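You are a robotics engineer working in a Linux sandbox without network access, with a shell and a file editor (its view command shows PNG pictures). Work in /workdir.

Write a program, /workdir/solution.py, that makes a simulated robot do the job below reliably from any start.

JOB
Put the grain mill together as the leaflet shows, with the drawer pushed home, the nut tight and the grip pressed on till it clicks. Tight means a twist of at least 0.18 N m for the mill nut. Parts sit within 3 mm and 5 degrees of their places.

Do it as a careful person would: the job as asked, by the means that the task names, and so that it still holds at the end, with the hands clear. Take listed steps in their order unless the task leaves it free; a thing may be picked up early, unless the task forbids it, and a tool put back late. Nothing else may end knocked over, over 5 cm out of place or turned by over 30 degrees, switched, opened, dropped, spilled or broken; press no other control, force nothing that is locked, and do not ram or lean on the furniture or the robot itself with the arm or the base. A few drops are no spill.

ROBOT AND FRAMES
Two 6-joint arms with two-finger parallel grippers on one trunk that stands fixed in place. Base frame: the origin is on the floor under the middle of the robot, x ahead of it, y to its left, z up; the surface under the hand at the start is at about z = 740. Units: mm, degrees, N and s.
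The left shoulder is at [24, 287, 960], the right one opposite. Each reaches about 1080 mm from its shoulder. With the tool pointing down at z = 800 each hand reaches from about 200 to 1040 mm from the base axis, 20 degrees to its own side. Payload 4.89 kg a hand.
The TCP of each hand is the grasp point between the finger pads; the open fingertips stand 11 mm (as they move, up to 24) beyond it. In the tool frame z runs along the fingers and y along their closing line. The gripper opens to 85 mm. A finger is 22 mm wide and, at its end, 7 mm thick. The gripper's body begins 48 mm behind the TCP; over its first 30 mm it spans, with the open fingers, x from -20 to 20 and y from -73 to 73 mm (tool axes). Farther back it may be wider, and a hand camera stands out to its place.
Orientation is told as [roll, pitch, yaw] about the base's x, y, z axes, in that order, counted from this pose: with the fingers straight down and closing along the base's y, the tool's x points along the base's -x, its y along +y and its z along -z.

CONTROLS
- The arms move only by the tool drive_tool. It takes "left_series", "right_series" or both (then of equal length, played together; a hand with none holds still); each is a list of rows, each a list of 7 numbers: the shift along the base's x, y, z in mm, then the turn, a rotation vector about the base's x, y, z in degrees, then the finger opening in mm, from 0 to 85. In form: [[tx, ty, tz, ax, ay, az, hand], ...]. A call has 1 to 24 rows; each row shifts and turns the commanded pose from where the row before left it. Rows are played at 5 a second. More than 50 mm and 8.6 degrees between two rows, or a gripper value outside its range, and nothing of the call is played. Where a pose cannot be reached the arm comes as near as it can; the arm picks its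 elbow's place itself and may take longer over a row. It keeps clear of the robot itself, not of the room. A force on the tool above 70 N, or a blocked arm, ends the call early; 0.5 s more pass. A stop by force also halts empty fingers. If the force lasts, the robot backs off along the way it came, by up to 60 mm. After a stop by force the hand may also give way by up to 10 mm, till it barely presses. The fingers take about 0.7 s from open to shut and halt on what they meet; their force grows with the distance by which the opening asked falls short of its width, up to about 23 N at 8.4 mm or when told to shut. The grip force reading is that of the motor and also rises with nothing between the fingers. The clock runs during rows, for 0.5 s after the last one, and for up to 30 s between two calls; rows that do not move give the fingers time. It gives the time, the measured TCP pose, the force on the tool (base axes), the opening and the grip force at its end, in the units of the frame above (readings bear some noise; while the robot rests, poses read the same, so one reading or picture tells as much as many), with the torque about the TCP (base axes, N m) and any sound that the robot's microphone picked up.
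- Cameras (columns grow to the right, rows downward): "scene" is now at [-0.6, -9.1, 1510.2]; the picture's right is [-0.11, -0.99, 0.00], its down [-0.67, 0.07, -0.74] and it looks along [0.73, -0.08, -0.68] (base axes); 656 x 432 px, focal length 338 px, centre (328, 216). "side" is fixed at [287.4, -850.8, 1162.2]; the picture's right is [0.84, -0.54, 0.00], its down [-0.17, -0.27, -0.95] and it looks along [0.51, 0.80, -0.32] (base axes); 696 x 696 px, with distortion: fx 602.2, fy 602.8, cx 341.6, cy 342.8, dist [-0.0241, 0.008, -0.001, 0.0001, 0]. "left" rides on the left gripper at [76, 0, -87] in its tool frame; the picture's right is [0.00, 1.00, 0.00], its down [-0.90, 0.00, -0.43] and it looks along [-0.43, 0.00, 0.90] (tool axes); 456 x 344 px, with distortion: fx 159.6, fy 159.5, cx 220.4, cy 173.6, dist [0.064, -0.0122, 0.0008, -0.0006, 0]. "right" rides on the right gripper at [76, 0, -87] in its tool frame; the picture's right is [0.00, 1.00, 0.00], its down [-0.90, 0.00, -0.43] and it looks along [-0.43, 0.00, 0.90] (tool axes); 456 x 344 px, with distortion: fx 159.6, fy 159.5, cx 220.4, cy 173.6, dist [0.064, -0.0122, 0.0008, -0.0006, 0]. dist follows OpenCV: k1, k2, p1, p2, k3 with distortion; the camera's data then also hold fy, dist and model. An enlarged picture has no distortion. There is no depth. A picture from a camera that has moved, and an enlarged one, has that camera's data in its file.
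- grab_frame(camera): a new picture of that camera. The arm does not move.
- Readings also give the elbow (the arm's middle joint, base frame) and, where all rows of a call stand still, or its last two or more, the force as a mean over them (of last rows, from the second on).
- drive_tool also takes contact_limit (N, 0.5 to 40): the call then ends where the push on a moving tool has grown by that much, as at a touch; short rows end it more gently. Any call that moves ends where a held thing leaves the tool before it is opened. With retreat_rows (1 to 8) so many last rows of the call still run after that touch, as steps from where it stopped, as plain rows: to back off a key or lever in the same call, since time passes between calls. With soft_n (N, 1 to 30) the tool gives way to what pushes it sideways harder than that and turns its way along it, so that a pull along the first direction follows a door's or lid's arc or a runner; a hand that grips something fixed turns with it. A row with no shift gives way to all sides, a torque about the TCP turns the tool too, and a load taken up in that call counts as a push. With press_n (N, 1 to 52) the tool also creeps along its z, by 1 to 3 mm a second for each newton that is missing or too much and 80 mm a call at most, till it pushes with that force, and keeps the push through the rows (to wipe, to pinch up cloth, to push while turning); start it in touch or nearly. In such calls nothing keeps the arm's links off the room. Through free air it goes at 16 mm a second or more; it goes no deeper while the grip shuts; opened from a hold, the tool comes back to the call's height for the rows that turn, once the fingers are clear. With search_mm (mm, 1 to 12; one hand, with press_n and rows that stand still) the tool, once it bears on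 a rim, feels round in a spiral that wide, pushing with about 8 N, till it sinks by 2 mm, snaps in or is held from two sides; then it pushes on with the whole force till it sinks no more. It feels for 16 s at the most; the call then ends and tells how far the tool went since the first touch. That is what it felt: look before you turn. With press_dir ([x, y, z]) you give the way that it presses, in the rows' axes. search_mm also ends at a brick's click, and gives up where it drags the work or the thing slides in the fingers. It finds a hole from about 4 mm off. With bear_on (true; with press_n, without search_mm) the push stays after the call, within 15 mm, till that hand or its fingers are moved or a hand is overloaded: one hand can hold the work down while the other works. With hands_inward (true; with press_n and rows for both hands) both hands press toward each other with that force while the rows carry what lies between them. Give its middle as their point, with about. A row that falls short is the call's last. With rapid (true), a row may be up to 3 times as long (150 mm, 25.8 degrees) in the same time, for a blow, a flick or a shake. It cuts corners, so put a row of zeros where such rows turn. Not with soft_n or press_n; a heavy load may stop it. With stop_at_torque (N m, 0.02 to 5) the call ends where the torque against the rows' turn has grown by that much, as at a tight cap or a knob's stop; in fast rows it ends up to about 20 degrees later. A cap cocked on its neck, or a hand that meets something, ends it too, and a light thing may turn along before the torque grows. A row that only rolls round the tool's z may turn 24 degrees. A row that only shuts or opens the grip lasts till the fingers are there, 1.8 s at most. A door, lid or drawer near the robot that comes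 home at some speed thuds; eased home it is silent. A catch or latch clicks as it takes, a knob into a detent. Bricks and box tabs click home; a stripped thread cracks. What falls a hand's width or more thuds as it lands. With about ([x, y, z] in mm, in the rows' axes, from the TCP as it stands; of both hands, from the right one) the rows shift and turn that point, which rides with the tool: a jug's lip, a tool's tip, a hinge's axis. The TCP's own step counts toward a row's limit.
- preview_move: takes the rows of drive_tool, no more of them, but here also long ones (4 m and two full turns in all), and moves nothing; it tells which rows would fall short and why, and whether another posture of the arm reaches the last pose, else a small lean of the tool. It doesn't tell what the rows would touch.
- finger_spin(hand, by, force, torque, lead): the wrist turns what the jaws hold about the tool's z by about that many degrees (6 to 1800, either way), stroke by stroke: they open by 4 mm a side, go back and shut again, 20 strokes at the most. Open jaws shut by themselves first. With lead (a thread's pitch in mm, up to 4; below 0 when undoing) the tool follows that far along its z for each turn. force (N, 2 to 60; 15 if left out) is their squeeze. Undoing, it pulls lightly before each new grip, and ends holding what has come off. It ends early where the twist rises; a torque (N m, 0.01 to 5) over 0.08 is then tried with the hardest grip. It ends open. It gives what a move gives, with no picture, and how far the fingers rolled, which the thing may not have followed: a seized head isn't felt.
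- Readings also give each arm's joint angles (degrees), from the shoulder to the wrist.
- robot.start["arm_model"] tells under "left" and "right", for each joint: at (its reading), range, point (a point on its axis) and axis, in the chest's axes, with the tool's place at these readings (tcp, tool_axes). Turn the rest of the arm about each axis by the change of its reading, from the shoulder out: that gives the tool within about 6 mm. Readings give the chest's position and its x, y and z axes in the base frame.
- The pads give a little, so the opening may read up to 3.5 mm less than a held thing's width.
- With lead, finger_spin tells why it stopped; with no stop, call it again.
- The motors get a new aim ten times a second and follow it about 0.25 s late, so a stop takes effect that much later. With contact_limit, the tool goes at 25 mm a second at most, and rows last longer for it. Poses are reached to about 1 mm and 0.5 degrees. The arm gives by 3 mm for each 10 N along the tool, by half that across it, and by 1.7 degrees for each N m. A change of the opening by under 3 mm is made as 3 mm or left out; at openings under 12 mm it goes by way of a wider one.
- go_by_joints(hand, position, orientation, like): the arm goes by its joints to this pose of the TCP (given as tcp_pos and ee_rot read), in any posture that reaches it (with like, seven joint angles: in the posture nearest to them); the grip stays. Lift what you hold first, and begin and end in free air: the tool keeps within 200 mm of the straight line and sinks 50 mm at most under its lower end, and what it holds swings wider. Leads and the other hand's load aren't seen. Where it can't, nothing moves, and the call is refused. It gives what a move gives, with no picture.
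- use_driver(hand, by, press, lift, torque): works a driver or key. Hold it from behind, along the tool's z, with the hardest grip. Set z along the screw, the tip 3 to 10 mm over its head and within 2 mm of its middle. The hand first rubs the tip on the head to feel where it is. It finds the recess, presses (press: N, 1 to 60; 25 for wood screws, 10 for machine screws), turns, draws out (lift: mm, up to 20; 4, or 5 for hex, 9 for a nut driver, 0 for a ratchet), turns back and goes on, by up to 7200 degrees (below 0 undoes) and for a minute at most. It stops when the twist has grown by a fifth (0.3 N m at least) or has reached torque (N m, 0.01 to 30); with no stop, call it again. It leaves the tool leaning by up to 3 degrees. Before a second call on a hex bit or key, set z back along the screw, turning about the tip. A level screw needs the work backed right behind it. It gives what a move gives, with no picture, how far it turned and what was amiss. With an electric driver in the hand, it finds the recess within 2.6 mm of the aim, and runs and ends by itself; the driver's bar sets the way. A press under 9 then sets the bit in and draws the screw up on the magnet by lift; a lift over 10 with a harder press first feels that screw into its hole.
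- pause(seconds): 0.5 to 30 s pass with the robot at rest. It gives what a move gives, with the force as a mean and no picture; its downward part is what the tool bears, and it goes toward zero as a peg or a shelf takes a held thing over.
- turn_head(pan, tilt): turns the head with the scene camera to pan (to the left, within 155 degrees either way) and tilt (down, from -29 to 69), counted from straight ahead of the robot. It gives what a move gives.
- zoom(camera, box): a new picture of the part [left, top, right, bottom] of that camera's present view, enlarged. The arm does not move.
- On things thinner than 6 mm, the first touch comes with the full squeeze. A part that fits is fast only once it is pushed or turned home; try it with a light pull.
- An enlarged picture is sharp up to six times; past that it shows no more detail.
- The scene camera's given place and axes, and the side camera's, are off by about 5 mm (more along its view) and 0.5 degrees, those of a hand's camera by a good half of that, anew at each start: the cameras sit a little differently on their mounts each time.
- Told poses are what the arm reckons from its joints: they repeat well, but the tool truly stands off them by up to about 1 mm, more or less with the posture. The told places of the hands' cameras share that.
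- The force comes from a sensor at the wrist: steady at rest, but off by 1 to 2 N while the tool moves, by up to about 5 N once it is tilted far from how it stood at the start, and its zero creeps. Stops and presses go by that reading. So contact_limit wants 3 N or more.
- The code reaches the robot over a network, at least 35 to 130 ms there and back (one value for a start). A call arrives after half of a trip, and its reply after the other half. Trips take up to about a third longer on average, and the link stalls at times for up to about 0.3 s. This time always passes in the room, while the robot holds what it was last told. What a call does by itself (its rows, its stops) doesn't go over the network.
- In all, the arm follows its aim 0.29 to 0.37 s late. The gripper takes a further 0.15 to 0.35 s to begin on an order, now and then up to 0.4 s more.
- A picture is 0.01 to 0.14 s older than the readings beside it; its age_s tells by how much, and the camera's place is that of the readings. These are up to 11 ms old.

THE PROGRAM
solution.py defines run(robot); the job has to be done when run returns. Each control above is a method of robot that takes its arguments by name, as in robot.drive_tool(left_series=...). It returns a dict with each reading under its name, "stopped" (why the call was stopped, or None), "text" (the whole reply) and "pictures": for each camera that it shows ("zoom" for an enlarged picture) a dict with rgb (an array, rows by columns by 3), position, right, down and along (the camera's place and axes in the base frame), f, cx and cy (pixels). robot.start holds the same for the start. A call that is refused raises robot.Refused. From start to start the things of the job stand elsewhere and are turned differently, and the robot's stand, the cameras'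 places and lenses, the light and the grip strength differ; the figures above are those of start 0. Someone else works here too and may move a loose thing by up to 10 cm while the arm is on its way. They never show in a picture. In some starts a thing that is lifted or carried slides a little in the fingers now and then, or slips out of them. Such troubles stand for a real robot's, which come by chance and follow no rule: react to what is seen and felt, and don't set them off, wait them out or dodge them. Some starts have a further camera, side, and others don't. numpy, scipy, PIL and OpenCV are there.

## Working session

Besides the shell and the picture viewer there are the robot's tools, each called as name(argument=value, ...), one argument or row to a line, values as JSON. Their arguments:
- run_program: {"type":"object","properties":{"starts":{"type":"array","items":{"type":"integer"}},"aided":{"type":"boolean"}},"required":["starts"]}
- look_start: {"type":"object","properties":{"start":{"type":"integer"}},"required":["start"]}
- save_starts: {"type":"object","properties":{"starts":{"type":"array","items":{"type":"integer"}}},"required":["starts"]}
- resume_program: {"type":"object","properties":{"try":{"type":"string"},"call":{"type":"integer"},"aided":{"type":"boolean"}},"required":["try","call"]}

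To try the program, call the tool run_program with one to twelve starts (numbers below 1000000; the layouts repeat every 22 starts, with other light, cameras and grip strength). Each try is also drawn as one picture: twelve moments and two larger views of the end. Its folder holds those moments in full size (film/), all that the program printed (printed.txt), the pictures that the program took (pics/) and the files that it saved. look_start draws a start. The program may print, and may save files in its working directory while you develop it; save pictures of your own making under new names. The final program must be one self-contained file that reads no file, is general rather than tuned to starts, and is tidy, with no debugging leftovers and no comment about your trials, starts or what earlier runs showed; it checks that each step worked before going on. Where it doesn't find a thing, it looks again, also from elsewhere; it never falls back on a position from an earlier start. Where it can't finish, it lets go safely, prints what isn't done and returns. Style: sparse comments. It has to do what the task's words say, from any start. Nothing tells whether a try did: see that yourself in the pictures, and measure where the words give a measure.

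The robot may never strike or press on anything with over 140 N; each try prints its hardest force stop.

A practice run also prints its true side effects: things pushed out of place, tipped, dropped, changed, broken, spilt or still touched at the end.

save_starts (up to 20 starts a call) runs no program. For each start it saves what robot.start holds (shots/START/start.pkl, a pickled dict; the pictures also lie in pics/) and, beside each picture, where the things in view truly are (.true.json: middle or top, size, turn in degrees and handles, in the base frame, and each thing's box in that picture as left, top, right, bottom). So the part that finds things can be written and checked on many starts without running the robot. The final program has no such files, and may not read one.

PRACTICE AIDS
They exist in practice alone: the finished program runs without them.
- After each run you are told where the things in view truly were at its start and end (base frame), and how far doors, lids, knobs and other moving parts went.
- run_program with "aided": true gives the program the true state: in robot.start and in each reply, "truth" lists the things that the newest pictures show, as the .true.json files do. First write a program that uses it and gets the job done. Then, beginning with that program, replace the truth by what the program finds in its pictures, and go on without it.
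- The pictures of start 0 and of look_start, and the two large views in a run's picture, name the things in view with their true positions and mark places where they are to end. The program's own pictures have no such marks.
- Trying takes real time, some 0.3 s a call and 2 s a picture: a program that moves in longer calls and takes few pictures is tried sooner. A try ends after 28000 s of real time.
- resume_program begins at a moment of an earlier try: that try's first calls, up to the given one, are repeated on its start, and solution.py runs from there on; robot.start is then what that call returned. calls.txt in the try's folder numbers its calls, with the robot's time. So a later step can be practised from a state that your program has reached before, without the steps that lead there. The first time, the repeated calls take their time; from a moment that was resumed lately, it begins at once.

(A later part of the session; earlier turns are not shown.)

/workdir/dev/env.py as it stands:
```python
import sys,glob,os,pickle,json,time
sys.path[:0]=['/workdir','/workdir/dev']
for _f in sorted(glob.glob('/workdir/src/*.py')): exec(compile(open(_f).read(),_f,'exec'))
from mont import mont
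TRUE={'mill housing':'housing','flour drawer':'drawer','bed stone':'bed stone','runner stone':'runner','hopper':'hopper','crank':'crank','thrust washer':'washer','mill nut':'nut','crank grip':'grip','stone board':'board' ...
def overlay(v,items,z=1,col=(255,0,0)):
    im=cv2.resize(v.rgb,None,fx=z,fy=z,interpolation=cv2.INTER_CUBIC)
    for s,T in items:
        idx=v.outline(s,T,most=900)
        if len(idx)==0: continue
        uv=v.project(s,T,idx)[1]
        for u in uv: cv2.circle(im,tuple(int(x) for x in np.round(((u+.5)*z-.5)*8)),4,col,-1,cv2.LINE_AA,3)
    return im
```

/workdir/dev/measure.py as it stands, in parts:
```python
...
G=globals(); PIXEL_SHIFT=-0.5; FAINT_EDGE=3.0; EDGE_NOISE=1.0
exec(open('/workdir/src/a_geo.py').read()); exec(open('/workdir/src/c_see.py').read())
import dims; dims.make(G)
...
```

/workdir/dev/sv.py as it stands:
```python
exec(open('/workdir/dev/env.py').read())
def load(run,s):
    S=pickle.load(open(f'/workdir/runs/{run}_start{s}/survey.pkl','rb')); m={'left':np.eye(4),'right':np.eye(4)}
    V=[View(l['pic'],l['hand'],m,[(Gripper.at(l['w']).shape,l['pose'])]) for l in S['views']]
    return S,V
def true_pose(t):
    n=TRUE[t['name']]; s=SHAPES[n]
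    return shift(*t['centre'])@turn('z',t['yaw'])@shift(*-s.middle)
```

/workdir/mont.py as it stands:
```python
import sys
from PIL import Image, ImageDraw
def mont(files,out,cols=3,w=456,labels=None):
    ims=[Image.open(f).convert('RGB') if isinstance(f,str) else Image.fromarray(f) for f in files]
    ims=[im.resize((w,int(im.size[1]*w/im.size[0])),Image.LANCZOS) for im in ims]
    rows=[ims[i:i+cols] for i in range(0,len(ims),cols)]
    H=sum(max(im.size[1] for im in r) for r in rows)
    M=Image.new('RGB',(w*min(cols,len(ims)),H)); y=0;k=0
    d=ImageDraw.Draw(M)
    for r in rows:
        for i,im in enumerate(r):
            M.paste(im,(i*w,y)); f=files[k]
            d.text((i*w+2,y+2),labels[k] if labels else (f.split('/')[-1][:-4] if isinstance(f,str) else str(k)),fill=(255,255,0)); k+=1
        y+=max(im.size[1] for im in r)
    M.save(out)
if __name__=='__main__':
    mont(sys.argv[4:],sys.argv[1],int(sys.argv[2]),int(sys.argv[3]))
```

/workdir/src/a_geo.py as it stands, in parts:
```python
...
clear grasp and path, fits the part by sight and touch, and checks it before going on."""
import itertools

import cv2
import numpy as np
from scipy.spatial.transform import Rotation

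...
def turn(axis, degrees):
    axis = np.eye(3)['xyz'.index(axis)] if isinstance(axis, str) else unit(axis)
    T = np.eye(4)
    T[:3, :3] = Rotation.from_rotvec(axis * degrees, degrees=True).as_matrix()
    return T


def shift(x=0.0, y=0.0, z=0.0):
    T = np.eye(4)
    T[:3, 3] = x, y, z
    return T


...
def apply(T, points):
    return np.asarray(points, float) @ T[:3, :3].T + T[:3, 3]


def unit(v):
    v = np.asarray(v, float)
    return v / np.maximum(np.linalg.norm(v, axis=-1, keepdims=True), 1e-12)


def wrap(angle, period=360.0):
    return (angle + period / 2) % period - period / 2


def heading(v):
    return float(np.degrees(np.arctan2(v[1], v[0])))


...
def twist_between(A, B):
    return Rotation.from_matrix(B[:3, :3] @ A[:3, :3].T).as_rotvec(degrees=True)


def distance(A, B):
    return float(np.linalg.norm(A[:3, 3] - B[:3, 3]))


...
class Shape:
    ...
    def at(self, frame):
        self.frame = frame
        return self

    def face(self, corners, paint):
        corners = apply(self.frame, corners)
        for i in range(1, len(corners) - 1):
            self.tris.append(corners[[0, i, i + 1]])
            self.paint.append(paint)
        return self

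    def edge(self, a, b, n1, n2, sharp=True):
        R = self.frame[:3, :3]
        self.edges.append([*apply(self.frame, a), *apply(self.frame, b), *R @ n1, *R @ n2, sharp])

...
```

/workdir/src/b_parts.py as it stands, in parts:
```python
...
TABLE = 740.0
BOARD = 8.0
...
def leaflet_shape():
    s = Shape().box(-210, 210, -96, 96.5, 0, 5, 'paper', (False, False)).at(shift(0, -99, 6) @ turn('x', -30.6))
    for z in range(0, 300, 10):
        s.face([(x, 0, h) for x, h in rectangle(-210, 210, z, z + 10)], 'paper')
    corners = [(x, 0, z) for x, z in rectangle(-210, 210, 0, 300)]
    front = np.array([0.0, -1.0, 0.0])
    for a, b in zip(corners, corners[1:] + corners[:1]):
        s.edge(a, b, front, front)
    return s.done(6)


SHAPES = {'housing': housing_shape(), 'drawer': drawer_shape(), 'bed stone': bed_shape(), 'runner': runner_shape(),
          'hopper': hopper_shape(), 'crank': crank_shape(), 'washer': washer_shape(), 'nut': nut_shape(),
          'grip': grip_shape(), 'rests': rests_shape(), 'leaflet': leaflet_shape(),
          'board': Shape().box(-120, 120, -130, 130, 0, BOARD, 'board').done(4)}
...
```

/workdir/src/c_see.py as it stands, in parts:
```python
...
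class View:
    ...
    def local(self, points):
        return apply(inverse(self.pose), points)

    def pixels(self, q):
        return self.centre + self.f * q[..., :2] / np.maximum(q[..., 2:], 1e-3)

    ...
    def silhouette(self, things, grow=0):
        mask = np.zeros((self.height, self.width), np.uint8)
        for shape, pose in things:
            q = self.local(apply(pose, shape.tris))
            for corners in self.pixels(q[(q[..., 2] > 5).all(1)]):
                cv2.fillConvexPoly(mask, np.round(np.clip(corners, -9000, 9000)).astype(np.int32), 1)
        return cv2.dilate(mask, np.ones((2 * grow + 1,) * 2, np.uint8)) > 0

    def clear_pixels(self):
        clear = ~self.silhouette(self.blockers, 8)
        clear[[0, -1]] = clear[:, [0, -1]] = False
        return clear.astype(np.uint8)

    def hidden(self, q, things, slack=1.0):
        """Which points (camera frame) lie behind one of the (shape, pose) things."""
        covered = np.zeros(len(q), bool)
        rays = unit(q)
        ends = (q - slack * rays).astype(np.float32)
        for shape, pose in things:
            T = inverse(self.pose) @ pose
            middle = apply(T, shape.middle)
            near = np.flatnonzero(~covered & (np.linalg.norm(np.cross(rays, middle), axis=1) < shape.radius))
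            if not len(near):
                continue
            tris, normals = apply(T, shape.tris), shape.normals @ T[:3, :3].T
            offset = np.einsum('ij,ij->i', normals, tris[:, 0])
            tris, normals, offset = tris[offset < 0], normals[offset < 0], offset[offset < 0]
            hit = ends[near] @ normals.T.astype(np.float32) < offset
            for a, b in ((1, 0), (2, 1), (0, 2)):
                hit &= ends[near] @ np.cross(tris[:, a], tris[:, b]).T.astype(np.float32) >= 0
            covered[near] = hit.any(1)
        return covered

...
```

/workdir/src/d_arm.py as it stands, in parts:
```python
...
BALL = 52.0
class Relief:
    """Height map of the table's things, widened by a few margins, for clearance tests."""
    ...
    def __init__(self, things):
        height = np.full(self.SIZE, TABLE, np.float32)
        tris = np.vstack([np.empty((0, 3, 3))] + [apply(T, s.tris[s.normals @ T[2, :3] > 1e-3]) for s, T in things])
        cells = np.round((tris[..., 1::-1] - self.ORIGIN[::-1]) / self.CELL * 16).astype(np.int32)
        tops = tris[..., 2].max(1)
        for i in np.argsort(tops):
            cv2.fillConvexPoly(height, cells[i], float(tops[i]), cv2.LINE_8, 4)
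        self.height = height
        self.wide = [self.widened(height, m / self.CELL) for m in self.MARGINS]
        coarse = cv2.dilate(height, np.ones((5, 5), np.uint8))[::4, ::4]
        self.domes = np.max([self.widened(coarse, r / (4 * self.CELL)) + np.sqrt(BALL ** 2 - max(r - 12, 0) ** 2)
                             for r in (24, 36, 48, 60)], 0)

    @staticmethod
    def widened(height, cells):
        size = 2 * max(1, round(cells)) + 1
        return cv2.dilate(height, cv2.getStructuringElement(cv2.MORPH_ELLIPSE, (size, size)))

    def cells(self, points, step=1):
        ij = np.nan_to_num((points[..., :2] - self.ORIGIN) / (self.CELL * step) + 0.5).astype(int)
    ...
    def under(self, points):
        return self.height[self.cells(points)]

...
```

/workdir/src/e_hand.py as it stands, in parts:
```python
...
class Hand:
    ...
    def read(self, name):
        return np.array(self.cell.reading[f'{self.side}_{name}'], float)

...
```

View /workdir/pics/m.png

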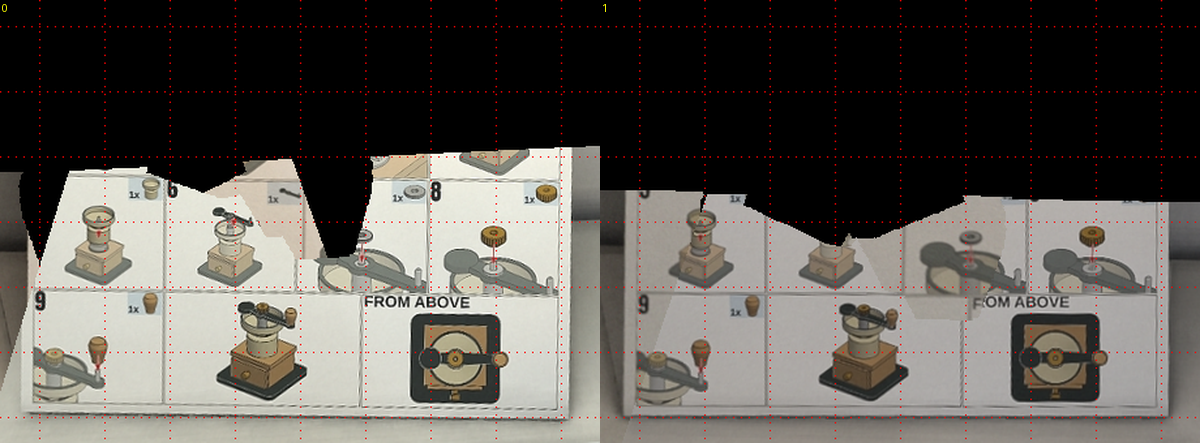

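```bash
cd /workdir; python3 - <<'E'
p='src/b_parts.py'; s=open(p).read()
s=s.replace("""    corners = [(x, 0, z) for x, z in rectangle(-210, 210, 0, 300)]
    front = np.array([0.0, -1.0, 0.0])
    for a, b in zip(corners, corners[1:] + corners[:1]):
        s.edge(a, b, front, front)
""","""    lines = [((-203, 96), (203, 96)), ((-203, 183), (203, 183)), ((-101.5, 9), (-101.5, 183)), ((49, 9), (49, 96))]
    for corners in (rectangle(-210, 210, 0, 300), rectangle(87, 154.5, 10.5, 79)):
        lines += zip(corners, corners[1:] + corners[:1])
    front = np.array([0.0, -1.0, 0.0])
    for a, b in lines:
        s.edge((a[0], 0, a[1]), (b[0], 0, b[1]), front, front)
""")
open(p,'w').write(s)
E
cat > src/cc_find.py <<'E'
# Warmth, greenness, lightness and grain of each paint against the table top: usual values, and how far they stray.
PAINTS = {'board': ((-0.21, 0.01, -0.65, 0.02), (0.09, 0.025, 0.35, 0.15)),
          'brass': ((1.05, 0.33, -0.6, 0.2), (0.4, 0.14, 0.8, 0.4)),
          'cream': ((0.15, 0.045, -0.3, 0.04), (0.07, 0.025, 0.5, 0.2)),
          'granite': ((0.04, -0.012, -0.45, 0.18), (0.1, 0.03, 0.45, 0.07)),
          'iron': ((-0.09, 0.05, -1.0, 0.08), (0.1, 0.03, 0.45, 0.3)),
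          'paper': ((0.0, -0.01, 0.0, 0.05), (0.1, 0.04, 0.4, 0.3)),
          'steel': ((-0.06, -0.01, -0.2, 0.2), (0.1, 0.03, 0.7, 0.25)),
          'wood': ((0.48, 0.04, -0.4, 0.08), (0.16, 0.06, 0.7, 0.3)),
          'dark': ((0.0, 0.0, -2.0, 0.2), (1.0, 1.0, 1.0, 1.0))}
EDGE_BINS = 12


def blurred(image, sigma):
    return cv2.GaussianBlur(image.astype(np.float32), (0, 0), sigma)


class Overview(View):
    """Pictures from one place, joined as if taken straight down, with maps of edges and of each paint."""

    def __init__(self, views, extent=560.0):
        eye = views[0].pose[:3, 3]
        frame, f = shift(*eye) @ turn('x', 180), eye[2] - TABLE
        maps, corners = [], []
        for v in views:
            lens = np.array([[v.f, 0, v.centre[0]], [0, v.f, v.centre[1]], [0, 0, 1]])
            maps.append(lens @ v.pose[:3, :3].T @ frame[:3, :3])
            rays = np.array([(x, y, 1) for x in (0, v.width) for y in (0, v.height)]) @ np.linalg.inv(maps[-1]).T
            corners.append(np.clip(f * rays[:, :2] / np.maximum(rays[:, 2:], 0.05), -extent, extent))
        low, size = np.vstack(corners).min(0), np.ceil(np.ptp(np.vstack(corners), axis=0)).astype(int) + 1
        to_ray = np.array([[1 / f, 0, low[0] / f], [0, 1 / f, low[1] / f], [0, 0, 1]])
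        total, weight = np.zeros((size[1], size[0], 3), np.float32), np.full((size[1], size[0]), 1e-6, np.float32)
        for v, M in zip(views, maps):
            share = np.minimum(cv2.distanceTransform(v.clear_pixels(), cv2.DIST_L2, 3), 30)
            share, rgb = (cv2.warpPerspective(im, M @ to_ray, tuple(size), flags=cv2.INTER_LINEAR | cv2.WARP_INVERSE_MAP)
                          for im in (share, blurred(v.rgb, max(0.3, 0.35 * v.f / f))))
            total, weight = total + rgb * share[..., None], weight + share
        self.valid = cv2.erode((weight > 0.5).astype(np.uint8), np.ones((7, 7), np.uint8), borderValue=0) > 0
        picture = dict(rgb=(total / weight[..., None]).astype(np.uint8), f=f, cx=-low[0] - PIXEL_SHIFT,
                       cy=-low[1] - PIXEL_SHIFT, position=eye, right=frame[:3, 0], down=frame[:3, 1], along=frame[:3, 2])
        super().__init__(picture, 'down', {'down': np.eye(4)})
        self.paints, self.edges, self.free = self.paint_maps(), self.edge_maps(), self.valid.copy()

    def within(self, uv, margin=3):
        return super().within(uv, margin) & self.valid[self.index(uv)]

    def paint_maps(self):
        logs = np.log(blurred(self.rgb, 1.0) + 4)
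        light = logs.mean(2)
        table = np.median(logs[self.valid & (light > np.percentile(light[self.valid], 45))], 0)
        r, g, b = np.moveaxis(logs - table, 2, 0)
        grain = np.sqrt(np.maximum(blurred(light ** 2, 3) - blurred(light, 3) ** 2, 0))
        traits = np.stack([r - b, g - (r + b) / 2, (r + g + b) / 3, grain])
        return np.stack([(1 + sum(((t - m) / s) ** 2 for t, m, s in zip(traits, *paint)) / 6) ** -3
                         for paint in PAINTS.values()]).astype(np.float16)

    def edge_maps(self):
        gx, gy = (cv2.Sobel(self.tone, cv2.CV_32F, *d, scale=1 / 8) for d in ((1, 0), (0, 1)))
        gx, gy = (np.dstack([g.mean(2), g - g.mean(2, keepdims=True)]) for g in (gx, gy))
        xx, yy, xy = (blurred((a * b).sum(2), 1.0) for a, b in ((gx, gx), (gy, gy), (gx, gy)))
        maps = []
        for a in np.arange(EDGE_BINS) * 2 * np.pi / EDGE_BINS:
            along = np.maximum((xx - yy) * np.cos(a) + 2 * xy * np.sin(a), 0) / (xx + yy + FAINT_EDGE ** 2)
            maps.append(blurred(cv2.dilate(along ** 2, np.ones((3, 3), np.uint8)), 1.3))
        return np.stack(maps).astype(np.float16)

    def spots(self, paint, height, step):
        """Grid cells over the table where the paint shows at that height."""
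        rows, columns = np.nonzero(((self.paints[list(PAINTS).index(paint)] > 0.45) & self.free)[::2, ::2])
        rays = (2 * np.c_[columns, rows] - self.centre) / self.f * [1, -1]
        return np.round((self.pose[:2, 3] + rays * (self.pose[2, 3] - height)) / step).astype(int)

    def tally(self, shape, rest, places):
        """Paint found, paint in sight, edges found and edges in sight, with the shape at each of the places."""
        R, eye = rest[:3, :3], (self.pose[:3, 3] - places).astype(np.float32)

        def look(points):
            rays = points.astype(np.float32) - eye[:, None]
            at = self.index(self.centre.astype(np.float32) + rays[..., :2] / rays[..., 2:] * np.float32([-self.f, self.f]))
            return at, rays, self.free[at]

        def facing(points, normals):
            return np.maximum(unit(eye) @ normals.T, 0) * (eye @ normals.T > (points * normals).sum(1))

        skin, dots = shape.exposed(rest)
        points, normals = apply(rest, shape.skin[skin]), shape.normals[shape.skin_face[skin]] @ R.T
        at, _, free = look(points)
        weight = free * facing(points, normals) / len(skin)
        paints = np.array([list(PAINTS).index(p) for p in shape.paint[shape.skin_face[skin]]])
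        result = [(self.paints[(paints, *at)] * weight).sum(1), weight.sum(1)]

        points, t = apply(rest, shape.dots[dots]), (shape.tangents[dots] @ R.T).astype(np.float32)
        at, rays, free = look(points)
        a, b = (facing(points, shape.sides[dots, k] @ R.T) > 0 for k in (0, 1))
        weight = free * np.where(shape.sharp[dots], a | b, a != b) / len(dots)
        run = t[:, :2] - rays[..., :2] * t[:, 2:] / rays[..., 2:]
        bins = np.round(np.arctan2(run[..., 0], run[..., 1]) * EDGE_BINS / np.pi).astype(int) % EDGE_BINS
        return np.array(result + [(self.edges[(bins, *at)] * weight).sum(1), weight.sum(1)])

    def paint_shown(self, shape, pose, others):
        """How much of the shape's surface is in sight, and how much of that has the right paint."""
        q, normals = self.local(apply(pose, shape.skin[:500])), shape.normals[shape.skin_face[:500]] @ pose[:3, :3].T
        area = -np.einsum('ij,ij->i', unit(q), normals @ self.pose[:3, :3])
        index = np.flatnonzero((area > 0.1) & self.within(self.pixels(q)))
        index = index[~self.hidden(q[index], [(shape, pose), *others])]
        paints = np.array([list(PAINTS).index(p) for p in shape.paint[shape.skin_face[index]]], int)
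        return np.array([self.paints[(paints, *self.index(self.pixels(q[index])))] @ area[index], area[index].sum()]) / len(q)


def resting(shape, attitude):
    return shift(z=-apply(attitude, shape.tris.reshape(-1, 3))[:, 2].min()) @ attitude


# The paint that gives each thing away, its height, the thing's turn step and period, and its attitudes.
LOOKS = {'board': ('board', 8, 5, 180, [np.eye(4)]), 'leaflet': ('paper', 60, 3, 360, [np.eye(4)]),
         'housing': ('steel', 83, 6, 360, [np.eye(4)]), 'hopper': ('cream', 70, 360, 360, [np.eye(4)]),
         'drawer': ('wood', 30, 6, 360, [shift(y=-45)]), 'runner': ('granite', 24, 20, 60, [np.eye(4)]),
         'bed stone': ('granite', 24, 360, 360, [np.eye(4)]), 'crank': ('iron', 20, 5, 360, [shift(48)]),
         'nut': ('brass', 20, 360, 360, [np.eye(4)]), 'washer': ('steel', 16, 360, 360, [np.eye(4)]),
         'grip': ('wood', 24, 20, 360, [turn('y', 78) @ shift(z=-25)])}


def judge(shape, pose, overviews, others, spread=(4, 4, 4, 3, 3, 4)):
    """Fits a guess to the overviews; returns how well paint and edges agree, and the pose."""
    pose, share, _ = fit(shape, pose, overviews, spread, (3.5, 2.2, 1.4), others)
    right, seen = sum(o.paint_shown(shape, pose, others) for o in overviews)
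    return np.sqrt(right / (seen + 0.02)) * share, pose


def search(name, overviews, others, floor, within=None, keep=6):
    """The best-agreeing poses of a thing, best first. `others` hide it and `floor` bears it."""
    shape, (paint, height, turn_step, period, attitudes) = SHAPES[name], LOOKS[name]
    step = 3.0 if shape.radius < 40 else 4.0 if shape.radius < 160 else 7.0
    for o in overviews:
        o.free = o.valid & ~o.silhouette([(s, T) for s, T in others if s.high[2] > 2 * BOARD], 1)
    cells = np.unique(np.vstack([o.spots(paint, TABLE + height, step) for o in overviews]), axis=0)
    if len(cells):
        grid = np.zeros(np.ptp(cells, axis=0) + 5, np.uint8)
        grid[tuple((cells - cells.min(0) + 2).T)] = 1
        cells = np.argwhere(cv2.dilate(grid, np.ones((5, 5), np.uint8))) + cells.min(0) - 2
    places = np.c_[cells * step, np.zeros(len(cells))]
    places[:, 2] = floor.under(places)
    places = places[(places[:, 2] < TABLE + 3 * BOARD) & (True if within is None else within(places))]
    if not len(places):
        return []

    def scores(rest, where):
        right, seen, found, edges = sum(o.tally(shape, rest, where) for o in overviews)
        return np.sqrt(right / (seen + 0.1)), found / (edges + 0.1)

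    rests = [turn('z', a) @ resting(shape, T) for T in attitudes for a in np.arange(0, period, turn_step)]
    if len(places) * len(rests) > 40000:
        rough = np.max([scores(rest, places)[0] for rest in rests[::max(1, round(45 / turn_step))]], 0)
        places = places[np.argsort(-rough)[:max(700, 40000 // len(rests))]]
    table = np.array([np.prod(scores(rest, places), 0) for rest in rests])
    guesses = []
    for k in np.argsort(-table, axis=None)[:3000]:
        guess = shift(*places[k % len(places)]) @ rests[k // len(places)]
        if all(distance(guess, T) > 9 or np.linalg.norm(twist_between(guess, T)) > 25 for T in guesses):
            guesses.append(guess)
            if len(guesses) == keep:
                break
    return sorted((judge(shape, T, overviews, others) for T in guesses), key=lambda r: -r[0])
E
python3 - <<'E'
p='/workdir/src/a_geo.py'; s=open(p).read()
s=s.replace('''        return self


def rectangle''','''        return self

    def exposed(self, pose, count=70):
        """A few surface points and edge points that are not turned towards the floor."""
        up = pose[2, :3]
        skin = np.flatnonzero(self.normals[self.skin_face] @ up > -0.1)[:count]
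        level = self.sides @ up
        dots = np.flatnonzero((level.max(1) > 0.3) | (self.sharp & (level.max(1) > -0.1)) | (level.prod(1) < -1e-6))
        return skin, dots[np.linspace(0, len(dots) - 1, count).astype(int)]


def rectangle''')
open(p,'w').write(s)
E
cat > dev/t_find.py <<'E'
exec(open('/workdir/dev/sv.py').read())
for s in [int(a) for a in sys.argv[1:]] or range(11):
    S,V=load('006',s); t0=time.time(); O=[Overview(V[i:i+4]) for i in range(0,16,4)]
    found={}; line=[]; t1=time.time()
    for key in ('board','board 2','leaflet','housing','hopper','drawer','runner','bed stone','crank','nut','grip','washer'):
        n=key.rstrip(' 2'); t=time.time()
        oth=[(SHAPES[k.rstrip(' 2')],T) for k,T in found.items()]
        w=None
        if key=='board 2': w=lambda p: np.linalg.norm(p[:,:2]-found['board'][:2,3],axis=1)>200
        R=search(n,O,oth,Relief(oth),w)
        if not R: line.append(f'{key}:NONE'); continue
        sc,T=R[0]; found[key]=T; c=apply(T,SHAPES[n].middle)
        tr=[t_ for k,t_ in S['truth'].items() if TRUE.get(k)==n]
        if tr:
            t_=min(tr,key=lambda t:np.linalg.norm(t['centre']-c)); e=np.linalg.norm(t_['centre']-c)
            per={'board':180,'runner':60}.get(n,360); ey=wrap(heading(T[:3,0])-t_['yaw'],per) if n in('board','leaflet','housing','drawer','crank','runner') else 0
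        else: e=ey=-1
        oth2=[r[0] for r in R[1:] if distance(r[1],T)>8 or np.linalg.norm(twist_between(r[1],T))>70]
        line.append(f"{key[:4]} {sc:.2f}/{max(oth2+[0]):.2f} e{e:.0f},{ey:.0f}{' BAD' if e>8 or abs(ey)>6 else ''} {time.time()-t:.1f}s")
    print(s,f'{t1-t0:.1f}s',' | '.join(line),flush=True)
E
time python3 dev/t_find.py 0 1
```

```text
0 1.5s boar 0.56/0.44 e6,0 1.6s | boar 0.44/0.38 e4,1 1.5s | leaf 0.25/0.25 e587,6 BAD 6.6s | hous 0.51/0.42 e6,1 12.3s | hopp 0.42/0.22 e1,0 0.3s | draw 0.68/0.54 e4,-0 1.8s | runn 0.56/0.44 e2,-10 BAD 2.2s | bed  0.57/0.40 e6,0 0.8s | cran 0.57/0.33 e4,-0 2.4s | nut 0.75/0.42 e6,0 0.2s | grip 0.52/0.44 e12,0 BAD 1.1s | wash 0.77/0.67 e5,0 4.7s
1 1.6s boar 0.51/0.42 e3,0 1.6s | boar 0.42/0.39 e5,1 1.3s | leaf 0.17/0.17 e609,-91 BAD 6.7s | hous 0.56/0.41 e7,-1 11.4s | hopp 0.43/0.26 e4,0 0.3s | draw 0.64/0.41 e7,0 1.8s | runn 0.55/0.46 e4,3 2.3s | bed  0.59/0.43 e6,0 0.8s | cran 0.51/0.34 e3,-0 2.6s | nut 0.69/0.39 e7,0 0.1s | grip 0.70/0.31 e7,0 1.7s | wash 0.58/0.44 e9,0 BAD 4.2s
real	1m13.782s
user	1m49.534s
sys	0m1.951s
```

```bash
cd /workdir; python3 - <<'E'
p='src/cc_find.py'; s=open(p).read()
i=s.index("# The paint that gives"); j=s.index("def judge")
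s=s[:i]+'''# How each thing is sought: the paint that gives it away, that paint's height and its distance from the thing's
# anchor, the turns to try, and the attitudes, with the anchor at the origin.
Look = namedtuple('Look', 'paint height reach turns attitudes')
LEVEL = [np.eye(4)]
LOOKS = {'board': Look('board', 8, 40, range(0, 180, 4), LEVEL),
         'housing': Look('wood', 80, 40, range(0, 360, 6), LEVEL),
         'leaflet': Look('iron', 45, 20, range(-120, -59, 2), [shift(-121, 76)]),
         'hopper': Look('cream', 70, 20, [0], LEVEL),
         'drawer': Look('wood', 30, 15, range(0, 360, 6), [shift(y=-45)]),
         'runner': Look('granite', 24, 12, [0, 20, 40], LEVEL),
         'bed stone': Look('granite', 24, 6, [0], LEVEL),
         'crank': Look('iron', 20, 6, range(0, 360, 5), [shift(48)]),
         'nut': Look('brass', 20, 6, [0], LEVEL),
         'grip': Look('wood', 24, 6, range(0, 360, 20), [turn('y', 78) @ shift(z=-25)]),
         'washer': Look('steel', 16, 6, [0], LEVEL)}


'''+s[j:]
i=s.index("def search")
s=s[:i]+'''def search(name, overviews, others, allowed=None, keep=5):
    """The best-agreeing poses of a thing, best first. `others` bear it or hide it."""
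    shape, look = SHAPES[name], LOOKS[name]
    step = 3.0 if shape.radius < 40 else 4.0
    for o in overviews:
        o.free = o.valid & ~o.silhouette([(s, T) for s, T in others if s.high[2] > 2 * BOARD], 1)
    cells = np.vstack([o.spots(look.paint, TABLE + look.height, step, shape.radius) for o in overviews])
    if not len(cells):
        return []
    pad = int(look.reach / step)
    grid = np.zeros(np.ptp(cells, axis=0) + 2 * pad + 1, np.uint8)
    grid[tuple((cells - cells.min(0) + pad).T)] = 1
    cells = np.argwhere(Relief.widened(grid, pad)) + cells.min(0) - pad
    places = np.c_[cells * step, Relief(others).under(cells * step)]
    places = places[(places[:, 2] < TABLE + 3 * BOARD) & (True if allowed is None else allowed(places))]
    if not len(places):
        return []

    def scores(rest, where):
        right, seen, found, edges = sum(o.tally(shape, rest, where) for o in overviews)
        return np.sqrt(right / (seen + 0.1)), found / (edges + 0.1)

    rests = [turn('z', a) @ resting(shape, T) for T in look.attitudes for a in look.turns]
    if len(places) * len(rests) > 30000 and len(rests) > 8:
        rough = np.max([scores(rest, places)[0] for rest in rests[::len(rests) // 8]], 0)
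        places = places[np.argsort(-rough)[:max(500, 30000 // len(rests))]]
    table = np.array([np.prod(scores(rest, places), 0) for rest in rests])
    guesses = []
    for k in np.argsort(-table, axis=None)[:3000]:
        guess = shift(*places[k % len(places)]) @ rests[k // len(places)]
        if all(distance(guess, T) > 9 or np.linalg.norm(twist_between(guess, T)) > 45 for T in guesses):
            guesses.append(guess)
            if len(guesses) == keep:
                break
    return sorted((judge(shape, T, overviews, others) for T in guesses), key=lambda r: -r[0])
'''
s=s.replace('''    def spots(self, paint, height, step):
        """Grid cells over the table where the paint shows at that height."""
        rows, columns = np.nonzero(((self.paints[list(PAINTS).index(paint)] > 0.45) & self.free)[::2, ::2])
''','''    def spots(self, paint, height, step, radius):
        """Grid cells over the table where the paint shows at that height, with edges nearby."""
        shows = (self.paints[list(PAINTS).index(paint)] > 0.45) & self.free & (self.blank < radius)
        rows, columns = np.nonzero(shows[::2, ::2])
''')
s=s.replace('''self.valid.copy()

''','''self.valid.copy()
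        self.blank = cv2.distanceTransform((~self.valid | (self.edges.max(0) < 0.2)).astype(np.uint8), cv2.DIST_L2, 3)

''')
s=s.replace('''        R, eye = rest[:3, :3], (self.pose[:3, 3] - places).astype(np.float32)
''','''        R, eye = rest[:3, :3], (self.pose[:3, 3] - places).astype(np.float32)
''')
open(p,'w').write(s)
p='src/a_geo.py'; s=open(p).read()
s=s.replace("import itertools\n","import itertools\nfrom collections import namedtuple\nfrom functools import cached_property\n").replace("from scipy.spatial.transform","from scipy.spatial import cKDTree\nfrom scipy.spatial.transform")
open(p,'w').write(s)
p='src/b_parts.py'; s=open(p).read()
s=s.replace("""    lines = [((-203, 96)""","""    s.face([(x, -0.1, z) for x, z in rectangle(87, 154.5, 10.5, 79)], 'iron')
    lines = [((-203, 96)""")
open(p,'w').write(s)
p='src/d_arm.py'; s=open(p).read()
s=s.replace('''        self.height = height
        self.wide = [self.widened(height, m / self.CELL) for m in self.MARGINS]
        coarse = cv2.dilate(height, np.ones((5, 5), np.uint8))[::4, ::4]
        self.domes = np.max([self.widened(coarse, r / (4 * self.CELL)) + np.sqrt(BALL ** 2 - max(r - 12, 0) ** 2)
                             for r in (24, 36, 48, 60)], 0)
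''','''        self.height = height

    @cached_property
    def wide(self):
        return [self.widened(self.height, m / self.CELL) for m in self.MARGINS]

    @cached_property
    def domes(self):
        coarse = cv2.dilate(self.height, np.ones((5, 5), np.uint8))[::4, ::4]
        return np.max([self.widened(coarse, r / (4 * self.CELL)) + np.sqrt(BALL ** 2 - max(r - 12, 0) ** 2)
                       for r in (24, 36, 48, 60)], 0)
''')
open(p,'w').write(s)
p='dev/t_find.py'; s=open(p).read()
s=s.replace("'leaflet','housing'","'housing','leaflet'").replace("search(n,O,oth,Relief(oth),w)","search(n,O,oth,w)")
s=s.replace("        R=search","        if key=='leaflet': w=lambda p: (p[:,2]<741)&(p[:,0]>found['housing'][0,3])\n        R=search")
s=s.replace("e{e:.0f},{ey:.0f}","e{np.round(c-t_['centre']).astype(int)}{ey:.0f}").replace("e>8 or","e>12 or")
open(p,'w').write(s)
E
export OMP_NUM_THREADS=1 OPENBLAS_NUM_THREADS=1; time (python3 dev/t_find.py 0 1 2 3 4 > /tmp/a.txt & python3 dev/t_find.py 5 6 7 8 9 10 > /tmp/b.txt; wait); cat /tmp/a.txt /tmp/b.txt
```

```text
0 1.6s boar 0.56/0.44 e[-1  4 -4]0 4.8s | boar 0.44/0.38 e[-3  3  2]1 3.1s | hous 0.51/0.42 e[-3  2  4]1 4.1s | leaf 0.39/0.39 e[ 11 154   1]-1 BAD 2.3s | hopp 0.60/0.24 e[-1 -1  0]0 0.2s | draw 0.69/0.53 e[-1  4  0]-0 1.5s | runn 0.56/0.44 e[-1 -1  0]-8 BAD 1.8s | bed  0.56/0.42 e[-3 -1  6]0 0.7s | cran 0.56/0.33 e[ 0  3 -2]-0 1.6s | nut 0.75/0.48 e[ 1  2 -6]0 0.1s | grip 0.52/0.44 e[-11   2   5]0 BAD 0.5s | wash 0.77/0.72 e[ 0  3 -3]0 1.5s
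1 1.7s boar 0.50/0.39 e[-5  0 -1]-0 4.7s | boar 0.51/0.38 e[-3 -2  0]0 2.9s | hous 0.56/0.41 e[-4  0  5]-1 4.0s | leaf 0.37/0.31 e[  3 100  -1]-1 BAD 2.0s | hopp 0.59/0.00 e[-4 -1  4]0 0.2s | draw 0.64/0.42 e[-4  0  6]0 1.4s | runn 0.55/0.46 e[-4 -1  2]3 1.9s | bed  0.59/0.42 e[-4 -1  4]0 0.7s | cran 0.51/0.32 e[-1  0 -2]-0 1.7s | nut 0.69/0.39 e[ 2 -1 -7]0 0.1s | grip 0.70/0.28 e[-4  0  5]0 0.6s | wash 0.76/0.37 e[-5  0  6]0 1.4s
2 1.7s boar 0.59/0.56 e[-1 -1 -4]0 4.7s | boar 0.56/0.33 e[ 0 -3 -8]0 3.0s | hous 0.57/0.42 e[ 0  0 -3]0 3.8s | leaf 0.54/0.39 e[-3 -1 -2]1 2.0s | hopp 0.56/0.21 e[ 0  0 -3]0 0.2s | draw 0.59/0.39 e[ 1 -2 -2]0 1.5s | runn 0.50/0.44 e[-1  0 -4]-2 1.6s | bed  0.61/0.45 e[-1  0 -3]0 0.7s | cran 0.35/0.27 e[  3  -1 -10]2 1.4s | nut 0.66/0.28 e[ 0 -3 -2]0 0.1s | grip 0.79/0.27 e[ 3 -2 -5]0 0.2s | wash 0.47/0.34 e[ 3 -1 -7]0 1.4s
3 1.5s boar 0.46/0.45 e[ 6 -2 -2]-1 4.3s | boar 0.45/0.32 e[-2  0 -7]0 2.8s | hous 0.48/0.39 e[-1 -1  1]-0 3.6s | leaf 0.32/0.28 e[-3 98  5]-2 BAD 2.0s | hopp 0.60/0.24 e[ 8 -4 -3]0 0.2s | draw 0.65/0.45 e[ 0  0 -4]-1 1.5s | runn 0.45/0.37 e[ 5 -4  1]-1 2.1s | bed  0.48/0.42 e[ 4 -4  0]0 0.8s | cran 0.63/0.32 e[-1  0 -3]0 1.6s | nut 0.63/0.31 e[ 0  0 -4]0 0.1s | grip 0.23/0.21 e[-10  -8   4]0 BAD 0.5s | wash 0.71/0.57 e[ 0  0 -5]0 1.5s
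4 1.5s boar 0.55/0.38 e[ 1 -2 -2]0 4.7s | boar 0.38/0.21 e[  0   0 -11]1 2.8s | hous 0.48/0.43 e[ 0 -3  0]0 4.2s | leaf 0.30/0.28 e[-19 -13  10]-4 BAD 2.0s | hopp 0.53/0.30 e[ 1 -1  0]0 0.2s | draw 0.46/0.34 e[ 1  1 -6]1 1.4s | runn 0.55/0.43 e[ 0 -1  0]4 1.7s | bed  0.56/0.40 e[ 1 -1  1]0 0.6s | cran 0.56/0.21 e[ 2  1 -8]-0 2.2s | nut 0.60/0.43 e[  1  -1 -10]0 0.1s | grip 0.72/0.45 e[ 2  1 -8]0 0.3s | wash 0.60/0.34 e[  3   0 -12]0 BAD 1.2s
5 1.7s boar 0.51/0.35 e[ 3 -3 -6]-0 5.8s | boar 0.47/0.36 e[-1  0 -2]0 4.0s | hous 0.46/0.41 e[ 2 -2 -3]-0 3.9s | leaf 0.48/0.41 e[240  -1  34]-1 2.2s | hopp 0.51/0.25 e[ 0  1 -2]0 0.2s | draw 0.63/0.45 e[ 3 -3 -1]0 1.5s | runn 0.49/0.31 e[ 0  0 -2]14 BAD 1.7s | bed  0.44/0.32 e[-2  0 -2]0 0.6s | cran 0.56/0.31 e[ 3 -3 -2]1 1.6s | nut 0.65/0.42 e[ 3 -3 -1]0 0.1s | grip 0.28/0.20 e[11  6  3]0 BAD 0.4s | wash 0.75/0.42 e[ 3 -4  0]0 1.5s
6 1.3s boar 0.46/0.46 e[ 1  5 -8]-0 4.5s | boar 0.46/0.33 e[-1 -2  0]-0 2.9s | hous 0.44/0.40 e[0 3 4]0 4.1s | leaf 0.30/0.29 e[282 284  34]-1 2.3s | hopp 0.53/0.27 e[-2 -2  5]0 0.3s | draw 0.54/0.37 e[ 0  5 -1]-0 1.6s | runn 0.57/0.37 e[-1 -3  4]-25 BAD 1.9s | bed  0.47/0.36 e[-1 -2  2]0 0.7s | cran 0.39/0.23 e[ 4  5 -9]2 1.8s | nut 0.67/0.39 e[ 1  4 -4]0 0.1s | grip 0.22/0.21 e[136 308   1]0 BAD 1.4s | wash 0.69/0.29 e[ 2  4 -4]0 1.5s
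7 1.6s boar 0.49/0.31 e[ 2  2 -5]-0 4.9s | boar 0.42/0.29 e[-4  1 -3]-0 3.4s | hous 0.55/0.43 e[-2  3  1]0 4.2s | leaf 0.35/0.34 e[ 3 15 -6]-0 BAD 2.2s | hopp 0.51/0.23 e[ 2  2 -3]0 0.3s | draw 0.56/0.38 e[-3  2  1]-0 1.4s | runn 0.54/0.44 e[ 1  3 -3]21 BAD 1.6s | bed  0.60/0.29 e[ 1  2 -4]0 0.6s | cran 0.35/0.27 e[-2  3 -1]-1 2.0s | nut 0.63/0.23 e[ 0  1 -3]0 0.1s | grip 0.27/0.26 e[-4 -5  1]0 0.4s | wash 0.60/0.49 e[-4  1  4]0 1.2s
8 1.5s boar 0.56/0.50 e[ 0 -1  0]-1 4.5s | boar 0.50/0.38 e[ 2  3 -8]0 2.8s | hous 0.46/0.36 e[-2  0  4]1 3.9s | leaf 0.50/0.33 e[-3 -1  3]-1 1.8s | hopp 0.57/0.26 e[ 1 -1  0]0 0.2s | draw 0.52/0.43 e[-1  3  3]-0 1.3s | runn 0.55/0.44 e[ 1 -1  0]-9 BAD 1.8s | bed  0.60/0.32 e[-1 -2  2]0 0.7s | cran 0.41/0.22 e[ 3  5 -3]-1 1.4s | nut 0.61/0.22 e[ 4  4 -5]0 0.1s | grip 0.34/0.33 e[ 5  9 -3]0 0.4s | wash 0.68/0.21 e[ 3  4 -3]0 1.4s
9 1.5s boar 0.47/0.45 e[-1 -3 -3]1 6.1s | boar 0.45/0.29 e[-5 -3 -1]1 4.5s | hous 0.44/0.39 e[-5 -4  0]-1 4.0s | leaf 0.49/0.40 e[-2 -4  0]-1 1.9s | hopp 0.53/0.21 e[ 0 -4 -1]0 0.2s | draw 0.51/0.37 e[-2 -3 -2]0 1.4s | runn 0.54/0.37 e[-1 -5  0]-3 1.6s | bed  0.42/0.32 e[-1 -4 -2]0 0.7s | cran 0.47/0.21 e[-3 -2  0]0 1.4s | nut 0.62/0.56 e[-2 -3  0]0 0.1s | grip 0.64/0.36 e[-5 -2  4]0 0.4s | wash 0.58/0.50 e[-3 -6 -6]0 1.4s
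10 1.3s boar 0.39/0.39 e[ 0  4 -8]0 6.1s | boar 0.39/0.29 e[-4  2  3]0 4.5s | hous 0.42/0.37 e[-3  0  5]0 4.0s | leaf 0.31/0.27 e[-16 253   3]0 BAD 2.3s | hopp 0.48/0.29 e[-5  2  6]0 0.2s | draw 0.55/0.35 e[ 1  5 -2]0 1.7s | runn 0.47/0.39 e[-4  2  6]-10 BAD 1.8s | bed  0.55/0.41 e[-4  3  9]0 0.7s | cran 0.49/0.37 e[  8   7 -15]-3 BAD 1.9s | nut 0.62/0.30 e[ 2  4 -3]0 0.1s | grip 0.77/0.43 e[ 3  5 -3]0 0.8s | wash 0.68/0.20 e[ 3  5 -5]0 1.3s
real	2m28.181s
user	4m21.682s
sys	0m0.987s
```

```bash
cd /workdir; python3 - <<'E'
import pickle
for s in range(11):
    S=pickle.load(open(f'/workdir/runs/006_start{s}/survey.pkl','rb')); t=S['truth']
    print(s,[ (k[:6],t[k]['centre'],t[k]['yaw'],t[k]['tilt']) for k in ('crank grip','mill housing','crank board')], t['mill housing']['foot_top_z'])
E
cat dev/measure.py | head -50; head -12 runs/006_start0/calls.txt | cut -c1-200
```

```text
0 [('crank ', [962.0, -406.0, 753.0], -11.0, 78), ('mill h', [833.0, -61.0, 841.0], -92.0, 0), ('crank ', [805.0, -310.0, 748.0], -90.0, 0)] [740.0, 943.0]
1 [('crank ', [836.0, -129.0, 761.0], 30.0, 77), ('mill h', [825.0, 35.0, 841.0], -83.0, 0), ('crank ', [820.0, -212.0, 748.0], -93.0, 0)] [740.0, 943.0]
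2 [('crank ', [976.0, -301.0, 753.0], -141.0, 78), ('mill h', [798.0, 135.0, 841.0], 87.0, 0), ('crank ', [837.0, -104.0, 748.0], -90.0, 0)] [740.0, 943.0]
3 [('crank ', [890.0, -205.0, 761.0], -178.0, 77), ('mill h', [885.0, -72.0, 841.0], 80.0, 0), ('crank ', [905.0, -310.0, 748.0], -90.0, 0)] [740.0, 943.0]
4 [('crank ', [978.0, -365.0, 761.0], -76.0, 78), ('mill h', [864.0, -2.0, 841.0], -89.0, 0), ('crank ', [855.0, -260.0, 748.0], -90.0, 0)] [740.0, 943.0]
5 [('crank ', [914.0, -365.0, 761.0], -128.0, 77), ('mill h', [884.0, -20.0, 841.0], -90.0, 0), ('crank ', [853.0, -255.0, 748.0], -95.0, 0)] [740.0, 943.0]
6 [('crank ', [926.0, -450.0, 753.0], 17.0, 78), ('mill h', [848.0, -37.0, 841.0], -88.0, 0), ('crank ', [855.0, -260.0, 748.0], -90.0, 0)] [740.0, 943.0]
7 [('crank ', [816.0, -64.0, 761.0], 130.0, 77), ('mill h', [795.0, 75.0, 841.0], -93.0, 0), ('crank ', [805.0, -160.0, 748.0], -90.0, 0)] [740.0, 943.0]
8 [('crank ', [882.0, -450.0, 753.0], 69.0, 78), ('mill h', [861.0, -8.0, 841.0], -94.0, 0), ('crank ', [855.0, -260.0, 748.0], -90.0, 0)] [740.0, 943.0]
9 [('crank ', [930.0, -408.0, 753.0], 159.0, 78), ('mill h', [770.0, -21.0, 841.0], -78.0, 0), ('crank ', [755.0, -260.0, 748.0], -90.0, 0)] [740.0, 943.0]
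10 [('crank ', [951.0, -315.0, 761.0], -20.0, 77), ('mill h', [790.0, 22.0, 841.0], 95.0, 0), ('crank ', [855.0, -210.0, 748.0], -90.0, 0)] [740.0, 943.0]
import sys,pickle,json,glob,copy; sys.path[:0]=['/workdir','/workdir/dev']
G=globals(); PIXEL_SHIFT=-0.5; FAINT_EDGE=3.0; EDGE_NOISE=1.0
exec(open('/workdir/src/a_geo.py').read()); exec(open('/workdir/src/c_see.py').read())
import dims; dims.make(G)
from mont import mont
L=pickle.load(open('/workdir/runs/004_start0/log.pkl','rb'))
truth={t['name']:t for f in glob.glob('/workdir/shots/0/pics/*.true.json') for t in json.load(open(f))['things']}
mounts={c:np.eye(4) for c in('left','right','side')}
views=[View(l['pic'],'side' if l['tag'].startswith(('side','gripper')) else l['hand'],mounts) for l in L]
use={'mill housing':[0,22,23,24,25,32],'flour drawer':[4,15,16,17],'bed stone':[1,26,27],'runner stone':[1,28,29],'hopper':[2,30,31],'thrust washer':[13,14,15,17],'mill nut':[6,11,12],'crank grip':[5,20,21],'crank':[3,17,18,19]}
def init():
    st={}
    for n,(fn,d) in dims.D.items():
        s=fn(d).done(); t=truth[n]
        R=turn('z',t['yaw'])
        if n=='crank grip': R=turn('z',-101)@turn('y',78)
        if n=='mill nut': R=turn('y',-10)
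        st[n]=[shift(*t['centre'])@R@shift(*-s.middle),dict(d)]
    return st
def overlay(v,items,z=1):
    im=cv2.resize(v.rgb,None,fx=z,fy=z,interpolation=cv2.INTER_CUBIC)
    for s,T in items:
        idx=v.outline(s,T,most=900); uv=v.project(s,T,idx)[1]
        for u in uv: cv2.circle(im,tuple(int(x) for x in np.round(((u+.5)*z-.5)*8)),4,(255,0,0),-1,cv2.LINE_AA,3)
    return im
def dots(fn,d,ref):
    e=np.array(fn(d).edges,float)[ref.owner]; return e[:,:3]+ref.along*(e[:,3:6]-e[:,:3])
def solve(st,reaches,free=True,names=None,fixed=()):
    names=names or list(st); cams=list(mounts)
    for reach in reaches:
        off={}; n=6*len(cams)
        for k in names: off[k]=n; n+=6+len(st[k][1])
        H=np.zeros((n,n)); g=np.zeros(n); rep={}
        for i,c in enumerate(cams):
            w=1/np.array([3,3,3,.3,.3,.3])**2; cur=np.r_[mounts[c][:3,3],twist_between(np.eye(4),mounts[c])]
            H[6*i:6*i+6,6*i:6*i+6]+=np.diag(w); g[6*i:6*i+6]-=w*cur
        for k in names:
            fn=dims.D[k][0]; T,d=st[k]; s=fn(d).done(); o=off[k]; m=len(d)
            dd=[(dots(fn,{**d,p:d[p]+.01},s)-s.dots)/.01 for p in d]
            mid=apply(T,s.middle); t=truth[k]
            flat=t['tilt']==0
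            w=1/np.array([.6,.6,.4,.02 if flat else 5,.02 if flat else 5,1 if flat else 5])**2
            e=np.zeros(6); e[:3]=np.array(t['centre'])-mid
            if flat:
                e[2]=t['foot_top_z'][0]-T[2,3]; e[5]=wrap(t['yaw']-heading(T[:3,0])); e[3:5]=np.degrees(np.cross(T[:3,2],UP))[:2]
            H[o:o+6,o:o+6]+=np.diag(w*30); g[o:o+6]+=w*30*e
            for j,p in enumerate(d):
                w=1/(1.5 if free and (k,p) not in fixed else .001)**2; H[o+6+j,o+6+j]+=w
            f=tot=0
            for vi in use[k]:
1 2.4 s drive_tool
2 3.8 s drive_tool
3 6.2 s drive_tool
4 6.2 s zoom
5 6.4 s zoom
6 6.5 s zoom
7 6.7 s zoom
8 7.8 s pause
9 9.8 s drive_tool
10 9.9 s zoom
11 10.1 s zoom
12 10.2 s zoom
```

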